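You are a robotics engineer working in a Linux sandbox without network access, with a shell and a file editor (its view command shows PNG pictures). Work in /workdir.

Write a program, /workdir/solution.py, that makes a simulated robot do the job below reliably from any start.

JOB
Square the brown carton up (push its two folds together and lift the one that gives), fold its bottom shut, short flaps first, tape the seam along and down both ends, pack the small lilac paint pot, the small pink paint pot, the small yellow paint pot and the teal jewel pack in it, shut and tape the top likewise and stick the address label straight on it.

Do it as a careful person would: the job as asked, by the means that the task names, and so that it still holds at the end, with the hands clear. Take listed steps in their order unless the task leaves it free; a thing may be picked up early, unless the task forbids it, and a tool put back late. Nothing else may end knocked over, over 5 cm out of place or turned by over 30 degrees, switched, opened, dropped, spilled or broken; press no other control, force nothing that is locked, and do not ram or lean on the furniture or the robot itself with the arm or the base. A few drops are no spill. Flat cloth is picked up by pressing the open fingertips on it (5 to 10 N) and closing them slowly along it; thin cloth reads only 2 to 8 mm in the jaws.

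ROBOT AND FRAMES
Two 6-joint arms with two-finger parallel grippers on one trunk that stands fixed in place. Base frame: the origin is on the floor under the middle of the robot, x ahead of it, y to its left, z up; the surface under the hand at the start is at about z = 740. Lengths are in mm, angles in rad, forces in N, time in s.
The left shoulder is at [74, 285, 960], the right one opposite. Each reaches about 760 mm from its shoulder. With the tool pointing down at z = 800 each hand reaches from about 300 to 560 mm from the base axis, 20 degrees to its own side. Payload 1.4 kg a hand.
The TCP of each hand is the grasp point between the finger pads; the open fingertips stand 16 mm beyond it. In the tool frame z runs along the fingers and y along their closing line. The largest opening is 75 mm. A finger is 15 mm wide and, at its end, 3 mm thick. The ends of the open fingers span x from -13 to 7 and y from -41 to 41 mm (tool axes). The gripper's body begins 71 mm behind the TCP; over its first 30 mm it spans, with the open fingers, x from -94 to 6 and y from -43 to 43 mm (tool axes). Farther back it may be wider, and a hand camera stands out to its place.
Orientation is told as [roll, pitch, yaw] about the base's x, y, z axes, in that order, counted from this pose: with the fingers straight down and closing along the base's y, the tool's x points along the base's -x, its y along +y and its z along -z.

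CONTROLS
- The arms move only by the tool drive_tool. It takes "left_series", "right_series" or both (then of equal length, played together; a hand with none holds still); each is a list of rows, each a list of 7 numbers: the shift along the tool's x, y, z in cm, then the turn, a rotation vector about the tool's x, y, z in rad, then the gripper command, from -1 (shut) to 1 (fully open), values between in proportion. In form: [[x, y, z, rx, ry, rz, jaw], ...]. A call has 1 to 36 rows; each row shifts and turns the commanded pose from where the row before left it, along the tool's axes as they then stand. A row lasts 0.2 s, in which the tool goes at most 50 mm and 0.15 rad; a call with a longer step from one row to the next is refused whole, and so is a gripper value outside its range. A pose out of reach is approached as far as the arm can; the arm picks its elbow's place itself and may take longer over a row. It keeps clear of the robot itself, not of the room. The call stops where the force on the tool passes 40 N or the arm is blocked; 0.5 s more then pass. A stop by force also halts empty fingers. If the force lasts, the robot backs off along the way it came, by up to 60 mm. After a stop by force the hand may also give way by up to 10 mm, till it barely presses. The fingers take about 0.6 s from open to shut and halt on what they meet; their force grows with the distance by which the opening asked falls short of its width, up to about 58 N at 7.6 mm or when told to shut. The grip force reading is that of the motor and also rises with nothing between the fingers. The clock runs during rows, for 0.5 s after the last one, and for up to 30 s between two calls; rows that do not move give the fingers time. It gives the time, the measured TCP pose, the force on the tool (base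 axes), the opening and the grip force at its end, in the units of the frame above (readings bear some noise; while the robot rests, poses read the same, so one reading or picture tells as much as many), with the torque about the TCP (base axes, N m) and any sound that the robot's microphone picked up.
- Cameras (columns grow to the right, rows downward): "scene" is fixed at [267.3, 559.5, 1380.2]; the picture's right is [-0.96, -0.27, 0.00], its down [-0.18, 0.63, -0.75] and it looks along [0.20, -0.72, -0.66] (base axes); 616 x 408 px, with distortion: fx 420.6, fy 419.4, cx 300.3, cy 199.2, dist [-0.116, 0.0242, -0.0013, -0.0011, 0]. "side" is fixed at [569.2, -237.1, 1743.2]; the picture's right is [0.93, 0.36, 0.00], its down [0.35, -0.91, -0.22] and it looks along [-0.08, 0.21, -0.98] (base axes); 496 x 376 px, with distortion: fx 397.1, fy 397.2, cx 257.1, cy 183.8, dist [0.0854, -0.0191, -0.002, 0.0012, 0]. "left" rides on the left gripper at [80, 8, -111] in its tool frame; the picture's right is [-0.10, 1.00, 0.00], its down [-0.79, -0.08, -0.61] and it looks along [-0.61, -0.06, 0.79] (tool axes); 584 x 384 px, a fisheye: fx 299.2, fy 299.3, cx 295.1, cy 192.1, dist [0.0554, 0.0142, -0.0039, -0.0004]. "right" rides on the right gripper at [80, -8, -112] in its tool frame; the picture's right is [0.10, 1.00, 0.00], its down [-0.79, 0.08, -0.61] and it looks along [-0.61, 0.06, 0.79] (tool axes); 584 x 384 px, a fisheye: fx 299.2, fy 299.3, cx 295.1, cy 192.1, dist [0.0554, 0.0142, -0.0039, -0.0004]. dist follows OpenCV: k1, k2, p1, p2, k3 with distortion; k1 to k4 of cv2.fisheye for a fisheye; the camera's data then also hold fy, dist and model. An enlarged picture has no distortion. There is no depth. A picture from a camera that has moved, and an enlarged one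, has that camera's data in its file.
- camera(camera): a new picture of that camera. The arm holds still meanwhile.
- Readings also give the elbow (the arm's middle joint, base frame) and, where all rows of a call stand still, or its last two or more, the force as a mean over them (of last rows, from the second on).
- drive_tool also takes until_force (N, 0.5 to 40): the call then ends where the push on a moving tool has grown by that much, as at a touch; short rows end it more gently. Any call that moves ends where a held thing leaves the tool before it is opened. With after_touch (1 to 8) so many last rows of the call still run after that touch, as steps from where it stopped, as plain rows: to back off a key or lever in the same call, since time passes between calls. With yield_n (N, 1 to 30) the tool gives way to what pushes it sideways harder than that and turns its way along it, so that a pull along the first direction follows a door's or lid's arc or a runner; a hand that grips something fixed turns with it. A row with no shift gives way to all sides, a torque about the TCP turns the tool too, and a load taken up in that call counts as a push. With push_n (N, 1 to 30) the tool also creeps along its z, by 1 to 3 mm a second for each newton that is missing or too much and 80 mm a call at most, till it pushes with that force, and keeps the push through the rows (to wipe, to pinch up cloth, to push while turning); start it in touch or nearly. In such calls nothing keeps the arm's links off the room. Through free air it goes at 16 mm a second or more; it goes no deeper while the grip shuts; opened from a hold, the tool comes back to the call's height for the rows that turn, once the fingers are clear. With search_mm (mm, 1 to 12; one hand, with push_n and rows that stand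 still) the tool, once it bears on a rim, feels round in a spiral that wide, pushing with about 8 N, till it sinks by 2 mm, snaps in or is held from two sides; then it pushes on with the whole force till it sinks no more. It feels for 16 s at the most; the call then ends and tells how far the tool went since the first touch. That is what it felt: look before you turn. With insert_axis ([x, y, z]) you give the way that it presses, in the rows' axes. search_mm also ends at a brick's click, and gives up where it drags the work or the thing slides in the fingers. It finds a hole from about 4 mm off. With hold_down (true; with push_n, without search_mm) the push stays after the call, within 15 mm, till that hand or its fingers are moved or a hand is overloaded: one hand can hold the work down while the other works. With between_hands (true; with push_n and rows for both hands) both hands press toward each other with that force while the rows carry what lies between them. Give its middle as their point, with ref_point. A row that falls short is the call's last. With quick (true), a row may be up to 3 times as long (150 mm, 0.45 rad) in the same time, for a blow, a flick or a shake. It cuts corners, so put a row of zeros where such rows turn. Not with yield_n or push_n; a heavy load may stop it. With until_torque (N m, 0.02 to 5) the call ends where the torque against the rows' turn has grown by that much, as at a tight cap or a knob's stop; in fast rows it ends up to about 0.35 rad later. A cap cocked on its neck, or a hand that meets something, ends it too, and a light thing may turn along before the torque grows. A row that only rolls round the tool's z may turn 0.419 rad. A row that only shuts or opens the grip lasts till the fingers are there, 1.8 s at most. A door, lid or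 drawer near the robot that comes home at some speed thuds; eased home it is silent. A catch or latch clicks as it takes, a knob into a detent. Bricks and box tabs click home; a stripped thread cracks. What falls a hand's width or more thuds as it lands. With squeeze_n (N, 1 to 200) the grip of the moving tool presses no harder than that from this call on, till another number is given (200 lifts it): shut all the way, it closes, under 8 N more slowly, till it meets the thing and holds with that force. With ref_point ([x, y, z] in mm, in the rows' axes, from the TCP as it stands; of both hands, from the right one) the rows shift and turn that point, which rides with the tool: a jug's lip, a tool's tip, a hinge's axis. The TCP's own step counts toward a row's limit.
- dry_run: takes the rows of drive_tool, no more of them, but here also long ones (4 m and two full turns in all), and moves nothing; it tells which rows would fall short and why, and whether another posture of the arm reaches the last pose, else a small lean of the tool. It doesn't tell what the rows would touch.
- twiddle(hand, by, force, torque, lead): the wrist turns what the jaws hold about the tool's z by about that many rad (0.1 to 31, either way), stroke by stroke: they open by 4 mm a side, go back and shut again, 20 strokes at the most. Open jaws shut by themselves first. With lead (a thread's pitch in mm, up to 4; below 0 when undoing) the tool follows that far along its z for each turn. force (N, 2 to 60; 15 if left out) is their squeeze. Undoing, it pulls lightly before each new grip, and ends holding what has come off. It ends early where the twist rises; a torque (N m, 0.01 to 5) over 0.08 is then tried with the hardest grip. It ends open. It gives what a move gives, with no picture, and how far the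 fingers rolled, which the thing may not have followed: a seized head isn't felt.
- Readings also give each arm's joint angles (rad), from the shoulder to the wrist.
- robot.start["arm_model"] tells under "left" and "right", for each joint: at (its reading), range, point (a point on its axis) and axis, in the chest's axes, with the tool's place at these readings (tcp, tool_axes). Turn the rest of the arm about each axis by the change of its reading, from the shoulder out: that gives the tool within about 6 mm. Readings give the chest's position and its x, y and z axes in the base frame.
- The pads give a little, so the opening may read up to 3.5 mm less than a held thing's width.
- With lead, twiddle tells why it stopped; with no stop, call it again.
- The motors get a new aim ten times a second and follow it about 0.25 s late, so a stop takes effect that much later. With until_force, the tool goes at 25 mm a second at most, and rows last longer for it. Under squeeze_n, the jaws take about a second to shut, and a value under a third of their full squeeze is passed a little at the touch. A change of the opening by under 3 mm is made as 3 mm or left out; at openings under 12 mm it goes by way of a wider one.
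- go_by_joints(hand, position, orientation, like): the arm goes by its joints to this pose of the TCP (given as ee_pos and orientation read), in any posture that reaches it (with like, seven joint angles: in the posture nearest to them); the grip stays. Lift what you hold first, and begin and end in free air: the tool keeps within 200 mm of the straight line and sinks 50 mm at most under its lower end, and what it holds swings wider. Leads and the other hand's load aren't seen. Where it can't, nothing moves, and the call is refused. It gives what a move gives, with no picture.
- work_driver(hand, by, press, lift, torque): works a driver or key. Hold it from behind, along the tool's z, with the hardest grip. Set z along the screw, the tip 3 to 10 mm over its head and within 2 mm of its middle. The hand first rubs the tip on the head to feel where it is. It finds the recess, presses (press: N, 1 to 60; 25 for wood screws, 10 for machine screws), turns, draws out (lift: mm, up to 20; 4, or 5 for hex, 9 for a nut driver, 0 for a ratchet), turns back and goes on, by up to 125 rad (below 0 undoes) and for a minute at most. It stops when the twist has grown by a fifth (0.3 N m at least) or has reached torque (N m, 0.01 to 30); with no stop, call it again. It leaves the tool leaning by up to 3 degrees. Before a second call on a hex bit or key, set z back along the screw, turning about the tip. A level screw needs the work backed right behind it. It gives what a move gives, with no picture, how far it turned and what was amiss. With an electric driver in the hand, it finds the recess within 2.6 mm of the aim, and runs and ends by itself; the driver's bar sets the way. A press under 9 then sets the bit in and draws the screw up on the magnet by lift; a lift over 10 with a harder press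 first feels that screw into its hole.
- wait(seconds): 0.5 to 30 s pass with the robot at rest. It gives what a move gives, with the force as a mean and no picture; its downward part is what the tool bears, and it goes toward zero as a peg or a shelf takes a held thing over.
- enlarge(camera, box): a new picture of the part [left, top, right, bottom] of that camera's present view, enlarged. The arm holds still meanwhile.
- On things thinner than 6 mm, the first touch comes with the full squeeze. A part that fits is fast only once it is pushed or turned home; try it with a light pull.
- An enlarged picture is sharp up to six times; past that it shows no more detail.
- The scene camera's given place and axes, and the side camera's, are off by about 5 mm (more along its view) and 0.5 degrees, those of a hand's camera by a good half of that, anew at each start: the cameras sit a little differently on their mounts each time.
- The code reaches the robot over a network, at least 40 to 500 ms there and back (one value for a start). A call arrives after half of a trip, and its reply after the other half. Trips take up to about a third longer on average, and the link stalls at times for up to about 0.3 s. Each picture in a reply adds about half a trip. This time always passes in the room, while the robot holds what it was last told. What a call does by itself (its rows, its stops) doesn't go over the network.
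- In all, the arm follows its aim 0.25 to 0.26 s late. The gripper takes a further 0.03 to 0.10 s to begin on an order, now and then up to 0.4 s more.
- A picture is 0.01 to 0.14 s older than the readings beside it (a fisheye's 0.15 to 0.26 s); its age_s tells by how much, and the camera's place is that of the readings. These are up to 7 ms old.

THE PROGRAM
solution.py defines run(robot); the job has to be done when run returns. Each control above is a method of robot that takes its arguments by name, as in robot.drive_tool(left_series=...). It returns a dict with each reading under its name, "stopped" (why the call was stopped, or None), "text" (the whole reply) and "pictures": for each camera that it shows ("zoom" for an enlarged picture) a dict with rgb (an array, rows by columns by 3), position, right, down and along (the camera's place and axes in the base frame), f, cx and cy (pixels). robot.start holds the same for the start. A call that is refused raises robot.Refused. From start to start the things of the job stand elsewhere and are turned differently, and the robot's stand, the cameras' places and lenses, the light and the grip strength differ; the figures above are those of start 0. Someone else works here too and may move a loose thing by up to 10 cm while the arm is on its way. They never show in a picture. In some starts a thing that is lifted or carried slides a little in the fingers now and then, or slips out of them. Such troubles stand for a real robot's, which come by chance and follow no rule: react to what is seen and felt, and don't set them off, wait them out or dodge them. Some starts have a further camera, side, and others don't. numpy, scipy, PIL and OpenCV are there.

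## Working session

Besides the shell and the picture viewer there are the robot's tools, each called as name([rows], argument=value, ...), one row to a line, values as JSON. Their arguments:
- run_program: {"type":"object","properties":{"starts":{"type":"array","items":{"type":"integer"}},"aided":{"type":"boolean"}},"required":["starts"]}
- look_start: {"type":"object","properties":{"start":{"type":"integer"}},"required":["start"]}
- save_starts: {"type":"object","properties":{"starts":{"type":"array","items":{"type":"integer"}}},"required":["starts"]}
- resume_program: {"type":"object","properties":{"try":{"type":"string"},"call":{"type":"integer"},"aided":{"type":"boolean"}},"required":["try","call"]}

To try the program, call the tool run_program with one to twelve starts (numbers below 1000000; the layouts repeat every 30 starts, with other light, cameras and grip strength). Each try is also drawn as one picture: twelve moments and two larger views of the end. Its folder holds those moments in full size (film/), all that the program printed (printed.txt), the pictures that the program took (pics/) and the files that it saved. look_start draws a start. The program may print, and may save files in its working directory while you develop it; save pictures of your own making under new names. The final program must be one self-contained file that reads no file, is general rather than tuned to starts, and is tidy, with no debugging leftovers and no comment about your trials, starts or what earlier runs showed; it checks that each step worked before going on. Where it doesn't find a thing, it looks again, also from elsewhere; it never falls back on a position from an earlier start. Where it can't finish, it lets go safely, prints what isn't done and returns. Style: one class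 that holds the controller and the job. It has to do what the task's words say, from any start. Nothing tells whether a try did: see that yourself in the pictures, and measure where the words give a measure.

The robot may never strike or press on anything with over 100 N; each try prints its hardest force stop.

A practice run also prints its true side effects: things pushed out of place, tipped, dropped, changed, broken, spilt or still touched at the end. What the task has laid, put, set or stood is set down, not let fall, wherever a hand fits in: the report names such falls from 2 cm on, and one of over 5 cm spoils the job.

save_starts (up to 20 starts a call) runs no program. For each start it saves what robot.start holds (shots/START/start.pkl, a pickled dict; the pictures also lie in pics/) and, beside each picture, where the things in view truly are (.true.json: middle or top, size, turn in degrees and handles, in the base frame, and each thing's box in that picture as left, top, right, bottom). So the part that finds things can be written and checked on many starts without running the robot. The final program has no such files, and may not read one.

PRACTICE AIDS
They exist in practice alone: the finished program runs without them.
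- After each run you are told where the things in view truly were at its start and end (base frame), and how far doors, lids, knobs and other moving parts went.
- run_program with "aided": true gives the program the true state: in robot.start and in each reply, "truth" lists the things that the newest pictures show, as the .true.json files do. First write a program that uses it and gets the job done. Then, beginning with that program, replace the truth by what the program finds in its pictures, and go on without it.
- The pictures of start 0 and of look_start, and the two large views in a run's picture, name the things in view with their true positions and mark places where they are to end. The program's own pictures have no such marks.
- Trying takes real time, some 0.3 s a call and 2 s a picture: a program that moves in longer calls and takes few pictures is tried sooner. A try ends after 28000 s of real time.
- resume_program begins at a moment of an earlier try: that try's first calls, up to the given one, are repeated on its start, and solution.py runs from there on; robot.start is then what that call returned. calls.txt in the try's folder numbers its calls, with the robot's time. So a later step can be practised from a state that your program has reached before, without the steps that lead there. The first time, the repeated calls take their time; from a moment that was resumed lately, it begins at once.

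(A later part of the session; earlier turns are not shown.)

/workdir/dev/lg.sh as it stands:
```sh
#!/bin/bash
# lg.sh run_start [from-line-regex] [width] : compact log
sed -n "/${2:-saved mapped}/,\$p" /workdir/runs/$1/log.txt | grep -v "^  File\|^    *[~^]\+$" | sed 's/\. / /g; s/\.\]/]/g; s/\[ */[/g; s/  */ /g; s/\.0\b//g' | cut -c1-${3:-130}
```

```bash
cd /workdir; cat src/j_tape.py src/l_label.py
```

```text
    # ------------------------------------------------------------ the tape gun
    # It lies with its handle toward the robot, but tapes only when held with the hand turned half round.
    # So it is first swung round on the table, to a rest where the hand can take it either way.

    @staticmethod
    def gripping(hand, azimuth, tilt):
        way = Way(HANDLE + vec(min(tilt, 0) * 1.5, 0, 0), aim(azimuth, tilt), 55, STILL)
        return [shifted(way, 75 * UP)], [shifted(way, 35 * UP)], [way]

    def hold_gun(self, p, R):
        """Note the left hand's pose in the frame of the gun that it holds."""
        self.gun_grip = p, R
        self.load['left'] = 4.3, (vec(-127, 33, 765) - p) @ R
        self.contact['left'] = (ROLLER - p) @ R
        self.cargo['left'] = gun_cargo(p, R)

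    def holds_gun(self):
        """Whether the left hand still has it; if not, the hand makes way and the gun is looked for."""
        if 18 < self.width('left') < 27:
            return True
        self.drop_gun(self.gun_under_hand())
        self.inspect('tape gun', ['left'])
        return False

    def gun_under_hand(self):
        (p, R), (grip, axes) = self.pose('left'), self.gun_grip
        yaw = bearing(R @ axes[0])
        return Place((p - turn('z', yaw) @ grip) * (1, 1, 0), yaw)

    def drop_gun(self, place):
        self.load['left'], self.cargo['left'], self.contact['left'] = None, None, 10 * UP
        self.gun_grip = GUN_GRIP
        self.move(left=Way(force=STILL), hold=1)
        self.grip('left', 55)
        self.note('tape gun', place)
        self.move(left=shifted(self.goal['left'], 75 * UP), step=15)

    def grasp_gun(self, recipe, styles):
        """Take the gun by its handle and lift it a little; False if it does not come."""
        plan = self.approach('tape gun', {'left': (recipe, styles)})
        self.follow(plan, 1, step=15)
        self.settle('left')
        self.follow(plan, 2, step=6)
        self.settle('left', tries=1)
        self.grip('left', 0, squeeze_n=200)
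        place, (p, R) = self.forget('tape gun'), self.pose('left')
        G, planned = turn('z', place.yaw), plan['left'][2][0]
        self.hold_gun(((p - place.at) @ G) * (1, 0, 1) + HANDLE * (0, 1, 0), G.T @ planned.R)
        if 18 < self.width('left') < 27:
            self.move(left=shifted(self.goal['left'], 22 * UP), step=6, hold=2)
        return self.holds_gun()

    def lay_gun(self, place):
        grip, axes = self.gun_grip
        way = carried(place, [Way(vec(*grip[:2], max(grip[2], GUN_GRIP[0][2])), axes, 0, STILL)])[0]
        if norm(self.goal['left'].p - way.p) > 30:
            self.travel(left=shifted(way, 60 * UP))
        if self.holds_gun():
            self.move(left=shifted(way, 22 * UP), step=8)
            self.settle('left', tries=1)
            self.move(left=shifted(way, 2 * UP), step=6)
            self.relieve('left')
            self.drop_gun(place)

    def swing_gun(self, station):
        def carrying(hand, *style):
            legs = self.gripping(hand, *style)
            return (*legs, towed(legs[2][0], self.places['tape gun'], station))

        start = self.places['tape gun']
        if self.grasp_gun(carrying, [(0, tilt) for tilt in GUN_TILTS]):
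            way = Way(self.gun_grip[0] + 22 * UP, self.gun_grip[1], 0, STILL)
            ways = carried(start, towed(way, start, station))
            for part in (ways[1:3], ways[3:]):
                self.move(left=part, step=14, swing=.07)
                if not self.holds_gun():
                    return
            self.lay_gun(station)
            self.locate('tape gun', ['left'])

    def fetch_gun(self):
        """Take the gun with the hand turned half round."""
        either = [{'left': (self.gripping, styles)} for styles in ([(180, 6)], [(0, tilt) for tilt in GUN_TILTS])]
        feet = vec([(-230, 33, 0), (-105, 90, 0), (-105, 20, 0), (-45, 20, 0)])
        yaw = 70 + self.table.yaw / 3
        ideal = Place(vec(310, 290 + self.table.yaw, 0) - turn('z', yaw) @ HANDLE * (1, 1, 0), yaw)
        for _ in range(4):
            self.position('tape gun', self.swing_gun, ideal, range(-24, 17, 8), either, feet)
            self.gun_rest = self.places['tape gun']
            if self.grasp_gun(self.gripping, [(180, 6)]):
                return
        raise Trouble('the tape gun does not come up')

    def return_gun(self):
        """Put the gun back as it lay at first."""
        for _ in range(4):
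            now = self.inspect('tape gun', ['left'])
            if norm(now.at - self.gun_home.at) < 20 and abs(now.yaw - self.gun_home.yaw) < 8:
                return
            self.swing_gun(self.gun_home)
        raise Trouble('the tape gun is not back in its place')

    def feel_gun(self):
        """Measure how the gun sits in the hand; the scene camera has the last word on where its roller is.

        Returns by how many degrees it has swung in the fingers.
        """
        (p, R), (grip, axes) = self.pose('left'), self.gun_grip
        views = [view._replace(at=grip + axes @ R.T @ (view.at - p), R=axes @ R.T @ view.R)
                 for view in map(self.look, ('left', 'scene'))]
        rough = [fit(views, held_gun, Place(STILL, 0, (pitch, 0)), (4, .5, 2, 4), 8) for pitch in (-7, -3, 0, 3, 7, 12, *range(18, 49, 6))]
        both, place = max(((place.match, fit(views[1:], held_gun, place, (1, .7, 3, 3), 8)) for place in rough),
                          key=lambda found: found[0] + found[1].match - .018 * min(abs(found[1].shape[0]), 8))
        if both > .3:
            swung = turn('z', place.yaw) @ turn('y', place.shape[0])
            origin = place.at + turn('z', place.yaw) @ (HANDLE + place.shape[1] * UP) - swung @ HANDLE
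            self.hold_gun((grip - origin) @ swung, swung.T @ axes)
        return math.degrees(norm(rot_vector(self.gun_grip[1].T @ aim(180, 0))))

    def ready_gun(self):
        """Hold the gun over the carton; where it has swung in the fingers, take it anew."""
        for allowed in (9, 12, 15, 20):
            if self.cargo['left'] is None:
                self.set_up(28, range(-12, 19, 6), [self.taping()])
                self.station = self.places['carton']
                self.fetch_gun()
            self.stand_by('right')
            self.travel(hold=4, left=carried(self.places['carton'], self.rolling('left')[0])[0])
            if self.holds_gun():
                if self.feel_gun() < allowed:
                    return
                self.lay_gun(self.gun_rest)
        raise Trouble('the tape gun does not stay in the fingers')

    # ------------------------------------------------------------ taping
    # The tape sticks only where the roller presses on the seam. It is heard to rip off the roll as it is laid,
    # and to snap where the strip parts.

    def roller(self, x, z, tilt, ahead=0, down=0):
        """The way that has the roller's middle at x along the seam and z above it, the gun leaning ahead by the tilt."""
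        grip, axes = self.gun_grip
        G = turn('y', tilt) @ vec([0, -1, 0], [0, 0, 1], [-1, 0, 0])
        middle = vec(x, 0, self.places['carton'].shape[0] + 1.7 + z)
        return Way(middle + G @ (grip - ROLLER), G @ axes, 0, vec(ahead, 0, -down))

    def rolling(self, hand, drift=0):
        """The gun's start and its farthest poses; the drift allows for the carton's giving way to the right."""
        stops = ((-160, 75, 0), (-150, 21, 20), (-143, -50, 18), (-126, -50, 9), (-104, 12, 12), (100, 12, 46), (134, 6, 56),
                 (125, -66, 58), (132, -60, 25), (154, -60, 30), (154, 50, 30))
        cargo = gun_cargo(*self.gun_grip)
        first, *rest = (shifted(self.roller(*stop), vec(0, -drift, 0), cargo=cargo) for stop in stops)
        return [shifted(first, vec(0, 35, 0))], rest

    def barring(self, hand, azimuth):
        """The shut right fingers lie across both long flaps: first ahead of the roller, then behind it."""
        top = self.places['carton'].shape[0] + 1.7

        def bar(x, angle, force=0, lift=0, back=0):
            R = aim(azimuth, np.interp(angle, (45, 90), (78, 86)))
            across = np.interp(angle, (45, 90), (37, 25)) / math.sin(deg(azimuth)) - back
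            point = vec(x, 0, top + FLAP * math.cos(deg(angle)) + lift) + across * heading(azimuth)
            return Way(point - R @ vec(7, 0, 16), R, 0, -force * UP)

        def leave(x):
            return [bar(x, 90), bar(x, 90, lift=20), bar(x, 90, lift=45, back=90)]

        return ([bar(48, 45, lift=55)], [bar(48, 45, lift=18)], [bar(48, a, np.interp(a, (45, 90), (3, 18))) for a in (45, 58, 68, 78, 90)],
                leave(48), [bar(-30, 90, lift=45, back=90), bar(-30, 90, lift=22), bar(-30, 90, 18)], leave(-30))

    def taping(self, drift=10):
        return {'left': (self.rolling, [(drift,)]), 'right': (self.barring, [(73,), (68,), (64,), (81,)])}

    def roller_at(self):
        """Where the roller is: along the seam, to its left and above it."""
        p, R = self.pose('left')
        return (p + R @ self.contact['left'] - self.seam.at) @ turn('z', self.seam.yaw) - (self.places['carton'].shape[0] + 1.7) * UP

    def correct_seam(self, shift):
        self.seam = self.seam._replace(at=self.seam.at + turn('z', self.seam.yaw) @ shift)

    def roll(self, *stops, lays=False, step=5, **options):
        """Take the roller through some stops, steering it toward the seam; returns whether it laid tape."""
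        rips, self.stop = self.heard.count('rip'), stops[-1]
        ways = [shifted(self.roller(*stop), vec(0, self.steer, 0)) for stop in stops]
        if self.move(left=carried(self.seam, ways), step=step, **options):
            raise Trouble('the tape gun is held up')
        self.steer = np.clip(self.steer - .5 * self.roller_at()[1], -7, 7)
        laid = self.heard.count('rip') > rips
        if lays and (not laid or 'snap' in self.heard):
            raise Trouble('the tape does not stick all along')
        return laid

    def round_edge(self, stops, sense):
        """Take the roller up (1) or down (-1) round an edge of the carton, and see that it gets there."""
        self.roll(*stops, step=6, hold=2)
        x, z, tilt = stops[-1][:3]
        for more in np.arange(1, 8) * .8:
            if (z - self.roller_at()[2]) * sense < 7:
                return
            self.roll((x, z, tilt, .5 + .7 * more * (sense < 0), -sense * more), hold=2)
        raise Trouble('the roller does not get round the edge')

    def tape_near_end(self, press):
        """Start the tape half way down the near wall, and roll it up and on to the flaps."""
        self.roll((-152, 40, 18), (-150, 21, 20), (-143, -50, 18), step=18)
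        self.settle('left')
        self.heard = ''
        taken = self.roll((-131, -50, 12, 1), (-126, -50, 9, press), hold=3)
        if not self.roll((-126, -26, 13, press)) and not taken:
            raise Trouble('the tape does not take')
        self.heard = ''
        for z in range(-20, 11, 5):
            laid, at = self.roll((-126, z, min(20, 24 + z * .4), press)), self.roller_at()
            if at[2] > (-28 if laid else -11):
                break
        if at[0] < -119:
            self.correct_seam(vec(max(at[0] + 125.5, -6), 0, 0))
        self.round_edge([(-127, z, 20, 1), (-125, 14, 18, .5), (-107, 16, 14, .5)], 1)
        self.roll((-105, 12, 12, .5, 4), (-104, 12, 12, .5, 10), (-50, 12, 12, .5, 12), lays=True)

    def tape_top(self):
        """Roll along the seam; as the gun leans over, its roller tends to the left."""
        for x, tilt in ((-8, 22), (34, 36), (76, 46)):
            self.correct_seam(vec(0, -1.3, 0))
            self.roll((x, 12, tilt, .5, 12), step=8, lays=True)

    def tape_far_end(self, press):
        """Roll the tape over the far edge and down the wall, then tip the gun back till its blade cuts."""
        for x in range(92, 130, 4):
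            self.roll((x, 12, 46, .5, 9))
            if self.roller_at()[0] > 97:
                break
        self.correct_seam(UP * np.clip(self.roller_at()[2] - 11, -8, 8))
        stops = [(104, 12, 48, .5, 1.5), (118, 13, 52, .5, .5), (135, 6, 56)]
        for z in (-13, -20, -27):
            self.round_edge(stops + [(135, z, 58)], -1)
            self.settle('left')
            self.roll((125, z, 58, -press), hold=3)
            rips = self.heard.count('rip')
            if self.roller_at()[0] > 120:
                self.roll((125, z - 22, 58, -press))
                if self.roller_at()[2] < -14:
                    break
            stops = [(125, z, 58), (135, z, 58)]
        unbroken = 'snap' not in self.heard
        for z in range(-52, -81, -4):
            self.roll((125, z, 58, -press))
            if self.roller_at()[2] < -43:
                break
            unbroken = 'snap' not in self.heard
        if not unbroken or self.roller_at()[2] > -43 or self.heard.count('rip') == rips:
            raise Trouble('the tape does not stick down the far wall')
        for force in press * vec(1, 1.2, 1.4):
            self.roll(*((x, z + 3, tilt, -force) for x, tilt in ((125, 45), (127, 35), (132, 25))), hold=2)
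            if self.heard.endswith('snap'):
                return

    def lift_gun(self):
        x, z, tilt = self.stop[:3]
        out = x + np.sign(x) * 22 * (z < 0)
        stops = (x, z, tilt), (out, z, 20 if x < 0 else 30), (out, 50, 20 if x < 0 else 30)
        self.move(left=carried(self.seam, [self.roller(*stop) for stop in stops]), step=10)

    def tape_seam(self, aside, press):
        """One run of the gun, so far to the left of where the seam is seen."""
        plan, place = self.approach('carton', self.taping(0)), self.places['carton']
        if norm(place.at - self.station.at) > 30 or self.follow(plan, 1, ['right'], step=15):
            raise Trouble('the carton does not stand right for taping')
        self.settle('right', tries=1)
        if self.follow(plan, 2, ['right'], step=7, hold=4):
            self.move(right=plan['right'][1] + plan['right'][0], step=12)
            raise Trouble('the right hand does not get the flaps down')
        self.expect(long=90)
        self.seam = self.note('carton', self.track(self.pictures_of(self.middle('carton')), 'carton') or self.places['carton'])
        bar, self.steer = self.moved_along(plan, place, self.seam)['right'], 0
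        self.correct_seam(vec(0, aside, 0))
        retreat = bar[2][::-1] + bar[1] + bar[0]
        try:
            self.tape_near_end(press)
            self.move(right=bar[3], step=15)
            retreat = bar[3][-1]
            self.tape_top()
            self.move(right=bar[4], step=12, hold=1)
            retreat = bar[5]
            self.tape_far_end(press)
        finally:
            self.lift_gun()
            self.move(right=retreat, step=12)

    def tape(self):
        """Run the gun over the seam until a strip lies on it from end to end."""
        for aside, press in ((0, 6.5), (-4, 6.5), (5, 7), (-9, 7), (10, 7)):
            self.ready_gun()
            try:
                return self.tape_seam(aside, press)
            except Trouble as trouble:
                print(f'Taping once more: {trouble}')
                self.stand_by('right')
                self.read_flaps(47, 90)
            place = self.places['carton']
            if norm(place.at - self.station.at) > 15 or self.rehearse('carton', place, [self.taping(0)])[0] < 3:
                self.lay_gun(self.gun_rest)
        raise Trouble('the tape does not stick')

    def close(self, end, later, sweep=0):
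        """Fold and tape the end that is up, at a place that also suits the task that follows."""
        steps = self.fold_shorts, lambda: self.fold_longs([self.taping(), later], sweep), self.tape
        if self.closed[end] == 2:
            self.inspect('carton')
            self.read_flaps(5, 47, 90)
            self.closed[end] -= min(self.places['carton'].shape[2::2]) < 30
        for step in steps[self.closed[end]:]:
            step()
            self.closed[end] += 1
        if self.cargo['left'] is not None:
            self.stand_by('right')
            self.lay_gun(self.gun_rest)
        if min(self.inspect('carton').shape[2::2]) < 75:
            self.closed[end] = 2
            raise Trouble('the taped flaps have come up again')

    # ------------------------------------------------------------ the label

    @staticmethod
    def stacked(swing, tilt):
        """Tool axes with one finger over the other, swung to the left about their closing line."""
        return aim(0, tilt, -90) @ turn('y', -swing)

    def peeling(self, hand, swing, tilt):
        """The fingers take the end that stands off the feeder and draw the label up."""
        def tips(x, z, jaw):
            return tip_at(vec(x - 41, 0, 815 + z), self.stacked(swing, tilt), jaw=jaw)

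        return ([tips(-36, 12, 30)], [tips(-26, 0, 30)], [tips(0, 0, 30)],
                [tips(x, z, 0) for x, z in ((3, 20), (8, 45), (14, 75), (14, 125))])

    def sticking(self, hand, swing, tilt):
        """The label's free end touches the top first; a left fingertip presses it down toward the right fingers."""
        def held(x, z, jaw=0):
            return tip_at(vec(x, LABEL_ASIDE, RIM['top'] + 1.7 + z), self.stacked(swing, tilt), jaw=jaw)

        def finger(x, y, z, force=0):
            return tip_at(vec(x, y + LABEL_ASIDE, RIM['top'] + 3.7 + z), aim(swing, tilt), -force * UP)

        def dabs(*spots):
            return [finger(*spot, z, force) for spot in spots for z, force in ((14, 0), (3, 0), (0, 6), (0, 6), (3, 0), (14, 0))]

        if hand == 'left':
            return ([finger(46, 0, 150)], [finger(46, 0, 40)] + dabs((46, 0), (28, 0), (10, 0))[:-2],
                    dabs((10, 0), (-10, 0), (-28, 0), (-44, 0), *lattice((-44, -14, 16, 46), (23, -23)))[4:] + [finger(46, -23, 60)])
        return ([held(-10, 125)], [held(-10, 72), held(-22, 52), held(-33, 28), held(-40, 6)],
                [held(-40, 12, 14)] * 4 + [held(-75, 16, 14), held(-120, 50, 14)])

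    def labelling(self):
        return {'left': (self.sticking, [(swing, tilt) for swing in (-90, -115, -135, -70) for tilt in (65, 50, 35)]),
                'right': (self.sticking, [(self.label_skew or 0, 55)])}

    def label_on_feeder(self):
        return fit([self.look(name) for name in self.fixed], KINDS['label'].model, self.places['label'], (1, 1)).match > .4

    def peel(self):
        """Take the label off its feeder, and note by how much the fingers are swung from its length."""
        task = {'right': (self.peeling, [(swing, tilt) for swing in (0, -11, 11, -22, 22, -33, 33) for tilt in (65, 55, 75, 48)])}
        self.clear_for('label', task)
        for _ in range(3):
            plan, place = self.approach('label', task), self.places['label']
            self.follow(plan, 1, step=8)
            self.settle('right')
            self.follow(plan, 2, step=6)
            self.settle('right')
            self.grip('right', 0, squeeze_n=200)
            self.label_skew = math.degrees(math.asin(self.pose('right')[1][:, 2] @ heading(place.yaw + 90)))
            self.follow(plan, 3, step=5, hold=4)
            self.cargo['right'] = np.vstack([beads(4, (x, 0, 16), (x, y, z)) for x in (-38, 38) for y, z in ((0, 115), (-80, 75))])
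            self.travel(hold=4, right=carried(self.places['carton'], self.sticking('right', self.label_skew, 55)[0])[0])
            if not self.label_on_feeder():
                return
            self.cargo['right'] = self.label_skew = None
        raise Trouble('the label does not come off its feeder')

    def stick_label(self):
        if self.cargo['right'] is None:
            if self.label_skew is not None and not self.label_on_feeder():
                raise Trouble('there is no second label to put it right with')
            self.label_skew = None
            self.set_up(25, range(-24, 25, 6), [self.labelling()])
            self.peel()
        task = self.labelling()
        plan = self.approach('carton', {'right': task['right']})
        self.settle('right')
        self.follow(plan, 1, ['right'], step=5, hold=1)
        self.cargo['right'] = None
        plan['left'] = self.styled('left', self.places['carton'], *task['left'], ['carton'])[0]
        self.travel(left=plan['left'][0][0])
        self.follow(plan, 1, ['left'], step=7, hold=1)
        self.follow(plan, 2, ['right'], step=5)
        self.follow(plan, 2, ['left'], step=8)
        carton = self.inspect('carton')
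        wanted = Place(carton.at + turn('z', carton.yaw) @ vec(0, LABEL_ASIDE, RIM['top'] + 2 - 815.5), carton.yaw)
        stuck = fit(self.pictures_of(self.middle('carton')), KINDS['label'].model, wanted, (12, 6))
        if stuck.match < .3 or abs(stuck.yaw - carton.yaw) > 10:
            raise Trouble('the label does not lie straight on the carton')
```

```bash
cd /workdir; dev/lg.sh 103_start84 'stick_label' 170 | head -40; echo ------; dev/lg.sh 103_start81 '#79[0-9] ' 170 | sed -n 1,60p
```

```text
#801 t1327 > stick_label
#801 t1327 >> choose_station carton (400 19 25°) 0 70
 station (395 2 19°) stay
#801 t1327 >> peel
#807 saw label (598 -314 -6°) m0.80 err [-2.6 -2.5] 0°
#808 leg 1 r err [1 1 5] F [-3 1 3] w30 
#809 T: fb=90 bt=90 ft=90 lt=92 rt=92 None 90
#812 leg 2 r err [2 2 8] F [-3 -0 3] w30 
#813 T: fb=90 bt=90 ft=90 lt=92 rt=92 None 90
#816 note: 'stopped in row 2 (right hand): the force on the tool passed its limit at 40 N (the readings are from after the stop); the commanded pose is now the measured o
#818 leg 3 r err [1 1 -4] F [-1 1 -3] w0 
#819 T: fb=90 bt=90 ft=90 lt=92 rt=92 None 90
#827 saw carton (394 2 19°) [843 88 85 91 82 79] m0.85
#827 T: rb=89 bt=90 ft=90 lt=92 rt=92 None 90
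#830 leg 1 r err [2 -1 6] F [0 -0 5] w0 
#831 T: rb=89 bt=90 ft=90 lt=92 rt=92 None 90
#834 leg 1 l err [5 -1 6] F [-1 1 10] w0 
#835 T: rb=89 bt=90 ft=90 lt=92 rt=92 None 90
#836 leg 2 r err [1 -1 -2] F [2 3 -2] w14 
#837 T: rb=89 bt=90 ft=90 lt=92 rt=92 None 90
#842 leg 2 l err [-1 1 -4] F [-1 0 -3] w0 
#843 T: rb=89 bt=90 ft=90 lt=92 rt=92 None 90
#843 t1431 >> inspect carton
#849 saw carton (395 -0 17°) [843 88 86 91 84 79] m0.86
#849 T: bt=90 ft=90 lt=92 rt=92 None 90
== saved stick on at call 853 t 1439
#853 t1439 > return_gun
#853 t1439 >> inspect tape gun
#858 saw tape gun (422 440 69°) m0.82 err [-1.2 -1.7] -0.3°
#858 t1446 >> swing_gun (634 286 6°)
#858 t1446 >>> grasp_gun
#863 saw tape gun (419 443 69°) m0.78 err [-4.7 1.8] 0°
#864 leg 1 l err [-9 2 -1] F [1 -1 2] w55 
#865 T: bb=90 bt=90 ft=90 lt=92 rt=92 None 90
#868 leg 2 l err [-7 0 3] F [0 0 5] w55 
#869 T: bb=90 bt=90 ft=90 lt=92 rt=92 None 90
#874 t1472 >>> lay_gun (634 286 6°)
#884 saw tape gun (639 286 6°) m0.82 err [-0.1 0.7] -0.1°
#884 t1481 >> inspect tape gun
#889 saw tape gun (635 283 5°) m0.93 err [-3.8 -1.6] -0.7°
------
#793 saw tape gun (372 556 86°) m0.81 err [-5.2 0.8] 0.5°
#794 leg 1 l err [-9 2 -2] F [-0 -0 2] w55 
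#795 T: bb=90 lb=89 bt=48 lt=94 rt=88 None 90
#798 leg 2 l err [-7 -1 -2] F [0 1 2] w55 
#799 T: bb=90 lb=89 bt=48 lt=94 rt=88 None 90
#805 grip [-200.2 35.2 772.6] turned [0 3.9 -0.3] centre err [-20.9 35.5 -8.4]
#805 t1186 >>> tape_seam 0 6
#809 saw carton (402 51 29°) [843 88 50 86 50 80] m0.64
#809 T: bb=90 lb=89 bt=48 ft=50 lt=94 rt=88 None 90
#810 leg 1 r err [-6 1 -5] F [1 0 3] w0 
#811 T: bb=90 lb=89 bt=48 ft=50 lt=94 rt=88 None 90
#813 leg 2 r err [-13 4 -3] F [-2 2 20] w0 
#814 T: lb=89 bt=90 ft=88 lt=94 rt=90 None 90
#818 roll [-143 -50 18] at [-151 22 -68] lean 19 
#821 note: None the right forearm leant on something, up to 5 N
#821 roll [-126 -50 9 6.5] at [-101 -2 -53] lean 4 
#822 note: None the right forearm leant on something, up to 4 N
#822 roll [-126 -26 13 6.5] at [-103 8 -42] lean 8 TRUE y -115.2 z -36 roll 44.1 seamerr -3.8 yaw 2.5
!! tape pass failed: the tape does not take
#829 t1223 >>> ready_gun
#832 grip [-206.2 31.8 779.6] turned [-0.2 -23.6 0.8] centre err [-4.7 0.7 0.6]
#832 t1226 >>>> lay_gun (370 545 85°)
#840 t1245 >>>> choose_station carton (400 20 28°) 0 70
 station (400 54 25°) stay
#840 t1245 >>>> fetch_gun
#840 t1245 >>>>> choose_station tape gun (360 529 85°) 0 70
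 station (370 545 85°) stay
#840 t1245 >>>>> grasp_gun
#844 saw tape gun (363 553 87°) m0.73 err [-4.4 1.2] 0.6°
#848 saw tape gun (363 553 87°) m0.77 err [-4.6 1.3] 0.7°
#849 leg 1 l err [-10 2 -3] F [0 -0 2] w55 
#850 T: bb=90 bt=53 lt=94 rt=88 None 90
#853 leg 2 l err [-7 -0 -2] F [0 1 2] w55 
#854 T: bb=90 bt=53 lt=94 rt=88 None 90
#860 grip [-197.4 30.7 765.3] turned [-0 -0.3 0.2] centre err [-5.5 -1.5 -1.3]
#860 t1268 >>> tape_seam -4 6
#864 saw carton (399 56 26°) [843 87 43 85 53 86] m0.70
#864 T: bt=53 ft=51 lt=94 rt=88 None 90
#865 leg 1 r err [-3 -2 -2] F [0 -0 1] w0 
#866 T: bt=53 ft=51 lt=94 rt=88 None 90
#868 leg 2 r err [-15 5 -3] F [-2 2 21] w0 
#869 T: bt=90 ft=88 lt=94 rt=90 None 90
#873 roll [-143 -50 18] at [-150 13 -58] lean 19 
#876 roll [-126 -50 9 6.5] at [-125 -10 -41] lean 9 rip 
#877 roll [-126 -26 13 6.5] at [-124 1 -26] lean 12 TRUE y -3.1 z -27 roll 0.8 seamerr -1.7 yaw 0.2
#879 roll [-126 -20 16 6.5] at [-125 2 -24] lean 15 
#880 roll [-126 -15 18 6.5] at [-125 2 -21] lean 18 rip 
#881 roll [-107 16 14 0.5] at [-100 -3 19] lean 13 
#882 roll [-50 12 12 0.5 12 ] at [-48 1 11] lean 11 rip, rip TRUE y -3 z 9 roll 0.4 seamerr -1.7 yaw 0.2
#885 roll [-8 12 22 0.5 12 ] at [-1 -1 11] lean 20 rip 
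#886 roll [34 12 36 0.5 12 ] at [40 -1 11] lean 34 rip, rip 
#887 roll [76 12 46 0.5 12 ] at [80 -1 11] lean 44 rip TRUE y -8 z 6 roll 0.3 seamerr -5.6 yaw 0.2
#890 roll [92 12 46 0.5 9 ] at [93 0 11] lean 45 rip 
#891 roll [96 12 46 0.5 9 ] at [98 0 11] lean 44 
#892 roll [135 -13 58] at [135 2 -10] lean 57 
#895 roll [125 -13 58 -6.5] at [124 -2 -19] lean 59 rip 
#896 roll [125 -35 58 -6.5] at [124 -2 -21] lean 60 TRUE y -7.9 z -27 roll 2.2 seamerr -5.6 yaw 0.2
#898 roll [125 -52 58 -6.5] at [124 -0 -40] lean 60 rip 
#899 roll [125 -56 58 -6.5] at [124 -1 -40] lean 60 
#900 roll [125 -60 58 -6.5] at [124 -0 -43] lean 60 
```

```bash
cd /workdir; cat src/c_motion.py
```

```text
class Packer:
    """The controller and the job."""

    def __init__(self, robot):
        self.robot = robot
        self.reply = robot.start
        self.fixed = [name for name in robot.start['pictures'] if name not in HANDS]
        self.error = {name: np.zeros(18 if name in HANDS else 6) for name in (*HANDS, *self.fixed)}
        self.mount, self.clear, self.command, self.goal, self.bias = {}, {}, {}, {}, {}
        self.load = dict.fromkeys(HANDS)
        self.contact = dict.fromkeys(HANDS, 10 * UP)
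        self.cargo = dict.fromkeys(HANDS)
        self.places, self.things, self.packed, self.heard = {}, {}, [], ''
        self.gun_grip, self.gun_home, self.gun_rest = GUN_GRIP, None, None
        self.table = self.held = self.hold = self.label_skew = None
        self.station, self.seam, self.stop, self.steer = None, None, None, 0
        self.closed, self.effort, self.slips = {'bottom': 0, 'top': 0}, 1.1, 0
        self.upset = False
        for hand in HANDS:
            p, R = self.reading(hand)
            view = make_view(hand, robot.start['pictures'][hand])
            self.mount[hand] = (view.at - p) @ R, R.T @ view.R
            self.goal[hand] = Way(jaw=OPEN)
            self.adopt(hand)

    # ------------------------------------------------------------ motion

    def call(self, control, **arguments):
        reply = getattr(self.robot, control)(**arguments)
        if 'left_ee_pos' in reply:
            self.reply = reply
            self.heard += ''.join(line for line in reply['text'].splitlines() if line.startswith('heard'))
        return reply

    def reading(self, hand):
        angles = Rotation.from_euler('xyz', self.reply[hand + '_orientation'])
        return vec(self.reply[hand + '_ee_pos']), angles.as_matrix() @ FINGERS_DOWN

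    def width(self, hand):
        return self.reply[hand + '_width']

    def joints(self, hand):
        """The joints as read, and the torques that they bear."""
        q = inverse(hand, *self.reading(hand))[0]
        beyond = inverse(hand, *self.command[hand])[0] - q
        return q, own_weight(chain(hand, q)) + GAIN * (beyond - np.clip(beyond, -FRICTION, FRICTION) * .7)

    @staticmethod
    def deviation(error, torque):
        """True joint angles less those read."""
        return error[6:12] - FLEX * torque - PLAY * np.tanh(torque / GAIN / .01)

    def true_pose(self, hand, joints, error):
        p, R = chain(hand, joints[0] + self.deviation(error, joints[1]))[:2]
        return BASE[hand] + error[:3] + rot(error[3:6]) @ (p - BASE[hand]), rot(error[3:6]) @ R

    def pose(self, hand):
        return self.true_pose(hand, self.joints(hand), self.error[hand])

    def solve(self, hand, pose):
        """The true joint angles for a pose, and their margin."""
        shift, tilt = self.error[hand][:3], rot(self.error[hand][3:6])
        return inverse(hand, BASE[hand] + (pose[0] - BASE[hand] - shift) @ tilt, tilt.T @ pose[1])

    def adopt(self, hand, known=True):
        """Take the place where a hand stands as its goal; unless it is known to be so, command it first."""
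        self.command[hand] = self.reading(hand)
        if not known:
            with contextlib.suppress(self.robot.Refused):
                self.call('go_by_joints', hand=hand, position=self.reply[hand + '_ee_pos'],
                          orientation=self.reply[hand + '_orientation'])
        self.bias[hand] = np.zeros(6)
        self.goal[hand] = Way(*self.pose(hand), self.goal[hand].jaw, np.zeros(3))

    def order(self, hand, q, bias, force):
        """The pose to command so that the arm truly stands at q while it exerts the force."""
        c = chain(hand, q)
        torque = joint_torque(c, c.p + c.R @ self.contact[hand], force)
        if self.load[hand]:
            weight, centre = self.load[hand]
            torque = torque + joint_torque(c, c.p + c.R @ centre, weight * UP)
        q = q + bias + torque / GAIN - self.deviation(self.error[hand], own_weight(c) + torque)
        return chain(hand, np.clip(q, Q_MIN + .004, Q_MAX - .004))[:2]

    @staticmethod
    def between(hand, a, b, count, by_joints=False):
        """So many even steps from pose a to pose b."""
        shares = np.arange(1, count + 1) / count
        if by_joints:
            qa, qb = inverse(hand, *a[:2])[0], inverse(hand, *b[:2])[0]
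            return [chain(hand, qa + (qb - qa) * s)[:2] for s in shares[:-1]] + [tuple(b[:2])]
        w = rot_vector(a[1].T @ b[1])
        return [(a[0] + (b[0] - a[0]) * s, a[1] @ rot(w * s)) for s in shares]

    @staticmethod
    def stride(a, b, step, swing):
        return max(norm(b[0] - a[0]) / step, norm(rot_vector(a[1].T @ b[1])) / swing)

    def move(self, left=None, right=None, step=25, swing=.1, by_joints=False, hold=0, **options):
        """Lead the hands together through their waypoints; returns why they stopped, if they did.

        An arm that ends far behind its command counts as blocked, so such a move ends by dropping the lead for friction.
        """
        routes = {h: w if isinstance(w, list) else [w] for h, w in zip(HANDS, (left, right)) if w is not None}
        paths = {h: [self.goal[h]] for h in routes}
        for i in range(max(map(len, routes.values()))):
            ends = {h: Way(*(old if new is None else new
                             for new, old in zip(Way(*route[min(i, len(route) - 1)]), paths[h][-1])))
                    for h, route in routes.items()}
            count = max(1, *(math.ceil(norm(ends[h].force - paths[h][-1].force) / 3) for h in routes))
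            while True:
                legs = {h: self.between(h, paths[h][-1], ends[h], count, by_joints) for h in routes}
                excess = max(self.stride(a, b, step, swing)
                             for h in routes for a, b in zip([paths[h][-1]] + legs[h], legs[h]))
                if excess <= 1.001:
                    break
                count = max(count + 1, int(count * excess))
            for h in routes:
                forces = np.linspace(paths[h][-1].force, ends[h].force, count + 1)[1:]
                paths[h] += [Way(*pose, ends[h].jaw, force) for pose, force in zip(legs[h], forces)]
        plans, slack = {}, {}
        for h, path in paths.items():
            path += [path[-1]] * hold
            solved = [self.solve(h, way) for way in path]
            if min(margin for _, margin in solved[1:]) < min(solved[0][1], 0) - .06:
                raise Trouble(f'a pose is out of the {h} arm\'s reach')
            bias, plans[h] = self.bias[h], []
            for (before, _), (q, _), way in zip(solved, solved[1:], path[1:]):
                bias = np.clip(bias + 4 * (q - before), np.minimum(bias, -FRICTION), np.maximum(bias, FRICTION))
                plans[h].append((self.order(h, q, bias, way.force), way, bias))
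            slack[h] = self.order(h, q, -bias / 2, way.force), way, -bias / 2
        if max(norm(plan[-1][0][0] - plan[-1][1].p) for plan in plans.values()) > 65:
            plans = {h: plan + [plan[-1], slack[h]] for h, plan in plans.items()}
        return self.play(plans, **options)

    def play(self, plans, **options):
        """Send planned commands as rows, in as many calls as they take."""
        rows, states = {h: [] for h in plans}, {h: [] for h in plans}
        now = dict(self.command)
        for steps in zip(*plans.values()):
            count = 1 + int(max(self.stride(now[h], step[0], 49, .147) for h, step in zip(plans, steps)))
            for h, (command, way, bias) in zip(plans, steps):
                for pose in self.between(h, now[h], command, count):
                    p, R = now[h]
                    rows[h].append(np.r_[(pose[0] - p) @ R / 10, rot_vector(R.T @ pose[1]),
                                         np.clip(2 * way.jaw / OPEN - 1, -1, 1)].tolist())
                    states[h].append((pose, way, bias))
                    now[h] = pose
        for first in range(0, len(rows[h]), 36):
            reply = self.call('drive_tool', **{h + '_series': rows[h][first:first + 36] for h in plans}, **options)
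            for h in plans:
                self.command[h], self.goal[h], self.bias[h] = states[h][first:first + 36][-1]
            known = 'commanded pose is now' in reply['text']
            if reply['stopped'] or known or 'out of reach' in reply['text']:
                for h in HANDS if known else plans:
                    self.adopt(h, known and h in plans)
                return reply['stopped'] or 'ended early'
        return None

    def settle(self, *hands, tolerance=1.5, tries=2):
        """Work off what friction leaves between free hands and their goals."""
        for _ in range(tries):
            plans = {}
            for h in hands:
                way, pose = self.goal[h], self.pose(h)
                if self.stride(pose, way, tolerance, .012) > 1:
                    q, bias = self.solve(h, way)[0], self.bias[h]
                    lack = q - self.solve(h, pose)[0]
                    bias = bias + np.clip(3 * lack, np.minimum(-FRICTION - bias, lack), np.maximum(FRICTION - bias, lack))
                    bias = np.clip(bias, -4 * FRICTION, 4 * FRICTION)
                    plans[h] = [(self.order(h, q, bias, way.force), way, bias)] * 2
            if not plans:
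                return
            self.play(plans)

    def anchored(self, hand, legs):
        """Some legs, moved to where a hand has come to rest, so that it no longer strains toward its goal."""
        (p, R), goal = self.pose(hand), self.goal[hand]
        self.goal[hand], self.bias[hand] = goal._replace(p=p, R=R), np.zeros(6)
        return [[shifted(way, p - goal.p, R=R @ goal.R.T @ way.R) for way in leg] for leg in legs]

    def swing_to(self, left=None, right=None, hold=0):
        return self.move(left, right, step=45, swing=.14, by_joints=True, hold=hold)

    def spheres(self, hand, q, way=Way(), true=True):
        """Spheres that cover an arm in a posture: as it truly stands, or as its controller takes it to."""
        jaw, error = self.goal[hand].jaw if way.jaw is None else way.jaw, self.error[hand]
        if not true:
            return body(chain(hand, q - error[6:12]), jaw)
        spheres = body(chain(hand, q), jaw, self.cargo[hand] if way.cargo is None else way.cargo)
        spheres[:, :3] = BASE[hand] + error[:3] + (spheres[:, :3] - BASE[hand]) @ rot(error[3:6]).T
        return spheres

    def gaps(self, hand, q, way, ignore=()):
        """Room (mm) that a posture leaves to the table, the chest, its own upper arm, the other arm and each thing."""
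        def to_robot(spheres, true):
            tool, arm = np.split(spheres, [-len(ARM)])
            theirs = None if other in ignore else self.spheres(other, self.solve(other, self.goal[other])[0], true=true)
            return vec(clearance(spheres, CHEST).min() + 3 + 5 * true, min(clearance(tool, SHOULDER[hand]).min() + 8, apart(tool, arm[:6])),
                       math.inf if theirs is None else apart(spheres, theirs) - (8 if true else 20))

        other, own = HANDS[hand == 'left'], self.spheres(hand, q, way)
        robot = to_robot(own, True)
        if robot.min() < 45:
            robot = np.minimum(robot, to_robot(self.spheres(hand, q, way, False), False))
        heights = own[:, 2] - own[:, 3] - TABLE
        if 'table' in ignore:
            heights[:2 * len(FINGER)] += 28
            heights[2 * len(FINGER) + len(PALM):-len(ARM)] += 28
        return np.r_[heights.min(), robot, room(own, [b for name, blocks in self.things.items() if name not in ignore for b in blocks])]

    def ease(self, hand, ways, ignore=(), floor=-math.inf):
        """The least room that some poses leave, with 0.01 rad to a joint's limit counted as 1 mm.

        It is not worked out in full once it falls to the floor.
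        """
        least, postures = math.inf, []
        for way in ways:
            q, margin = self.solve(hand, way)
            least = min(least, 100 * margin - 100 * (margin < 0))
            postures.append(q)
            if least <= floor:
                return least
        for q, way in zip(postures, ways):
            least = min(least, self.gaps(hand, q, way, ignore).min())
            if least <= floor:
                break
        return least

    def route(self, hand, way, shyness=.1):
        """Waypoints that lead a hand to a pose round everything known; it draws away from what its ends are close to."""
        now = self.goal[hand]
        wide = Way(jaw=max(now.jaw, way.jaw or 0))
        start, end = self.solve(hand, now)[0], self.solve(hand, way)[0]
        ends = [(q, self.gaps(hand, q, wide) - 3) for q in (start, end)]

        def span(a, b):
            return abs((b - a) * vec(400, 400, 400, 240, 200, 160)).max()

        def fits(q):
            need = np.min([gaps + shyness * max(span(q, at) - 25, 0) for at, gaps in ends], 0)
            outreach = (chain(hand, q).origins[4] - BASE[hand]) @ heading(-SIDE[hand] * math.degrees(q[0]))
            bent = q[2] >= min(.7, start[2], end[2])
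            return outreach > 70 and bent and (self.gaps(hand, q, wide) >= np.minimum(need, 22)).all()

        def free(a, b):
            return all(fits(a + (b - a) * share) for share in (np.arange(2 + span(a, b) // 12) * .618 + .5) % 1)

        def pose_of(q):
            return Way(*self.true_pose(hand, (q, np.zeros(6)), np.r_[self.error[hand][:6], np.zeros(6)]), way.jaw)

        if free(start, end):
            return [way]
        rng = np.random.default_rng(0)
        seen = [start], [end]
        lifted = [self.solve(hand, shifted(pose, lift * UP))[0] for lift in (70, 140, 220, 300) for pose in (now, way)]
        for k in range(400 if shyness else 1500):
            q = (start, end, (start + end) / 2)[k % 3] + rng.normal(size=6) * min(.15 + k / 300, .9) + vec(0, -.2, 0, 0, 0, 0)
            q = np.clip(lifted[k] if k < len(lifted) else q, Q_MIN + .1, Q_MAX - .1)
            if not fits(q) or norm(self.solve(hand, pose_of(q))[0] - q) > .1:
                continue
            for side in (0, 1):
                if free(seen[side][0], q):
                    for mate in sorted(seen[1 - side], key=lambda m: norm(m - q) + norm(m - seen[1 - side][0]))[:4]:
                        if free(q, mate):
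                            vias = (mate, q) if side else (q, mate)
                            return [pose_of(via) for via in vias if via is not start and via is not end] + [way]
                    seen[side].append(q)
        if shyness:
            return self.route(hand, way, 0)
        raise Trouble(f'the {hand} arm finds no way round the things on the table')

    def travel(self, hold=0, **ways):
        """Take one hand after the other to its pose, first the one whose pose is freer of the other arm.

        A hand that runs into something goes back the way it came.
        """
        leeway = {hand: self.gaps(hand, self.solve(hand, way)[0], way)[3] for hand, way in ways.items()}
        order = sorted(ways, key=leeway.get, reverse=True)
        if leeway[order[0]] < 12 and len(order) > 1:
            self.stand_by(order[1])
        for hand in order:
            for shyness in (.1, .3, .5):
                start, route = self.goal[hand], self.route(hand, ways[hand], shyness)
                if not self.swing_to(**{hand: route}, hold=hold):
                    break
            else:
                raise HeldUp(f'the {hand} arm is held up on its way')
            if self.stride(self.pose(hand), self.goal[hand], 38, .2) > 1:
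                self.adopt(hand, False)
                self.swing_to(**{hand: route[-2::-1] + [start]})
                raise HeldUp(f'the {hand} hand has run into something')

    def stand_by(self, hand):
        if self.stride(self.goal[hand], PARK[hand], 20, .2) > 1:
            self.travel(**{hand: PARK[hand]._replace(jaw=OPEN if self.cargo[hand] is None else 0)})

    def grip(self, hand, jaw, **options):
        return self.move(**{hand: Way(jaw=jaw)}, hold=4, **options)

    def begin(self):
        """Make the commanded poses known, then clear the table's view."""
        for h in HANDS:
            self.adopt(h, False)
        self.swing_to(**PARK)
```

```bash
cd /workdir; sed -n '805,822p' runs/103_start84/calls.txt | cut -c1-260; ls runs/103_start84 runs/103_start84/pics | head -20; grep -n "hardest" runs/103_start84/printed.txt; cat runs/103_start84/printed.txt | head -20
```

```text
805 1335.9 s camera
806 1336.3 s camera
807 1336.7 s camera
808 1338.2 s drive_tool
809 1338.4 s camera
810 1339.7 s drive_tool
811 1340.8 s drive_tool
812 1342.6 s drive_tool
813 1342.9 s camera
814 1344.2 s drive_tool
815 1345.3 s drive_tool
816 1346.5 s drive_tool
817 1347.5 s go_by_joints
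818 1354.2 s drive_tool
819 1354.5 s camera
820 1358.0 s drive_tool
821 1358.2 s camera
822 1358.6 s camera
runs/103_start84:
calls.txt
film
film.png
log.txt
pics
printed.txt
shots.pkl
solution.py
st_148.pkl
st_186.pkl
st_243.pkl
st_30.pkl
st_347.pkl
st_373.pkl
st_434.pkl
st_587.pkl
st_626.pkl
st_665.pkl
st_725.pkl
The parcel is packed, taped and labelled.
```

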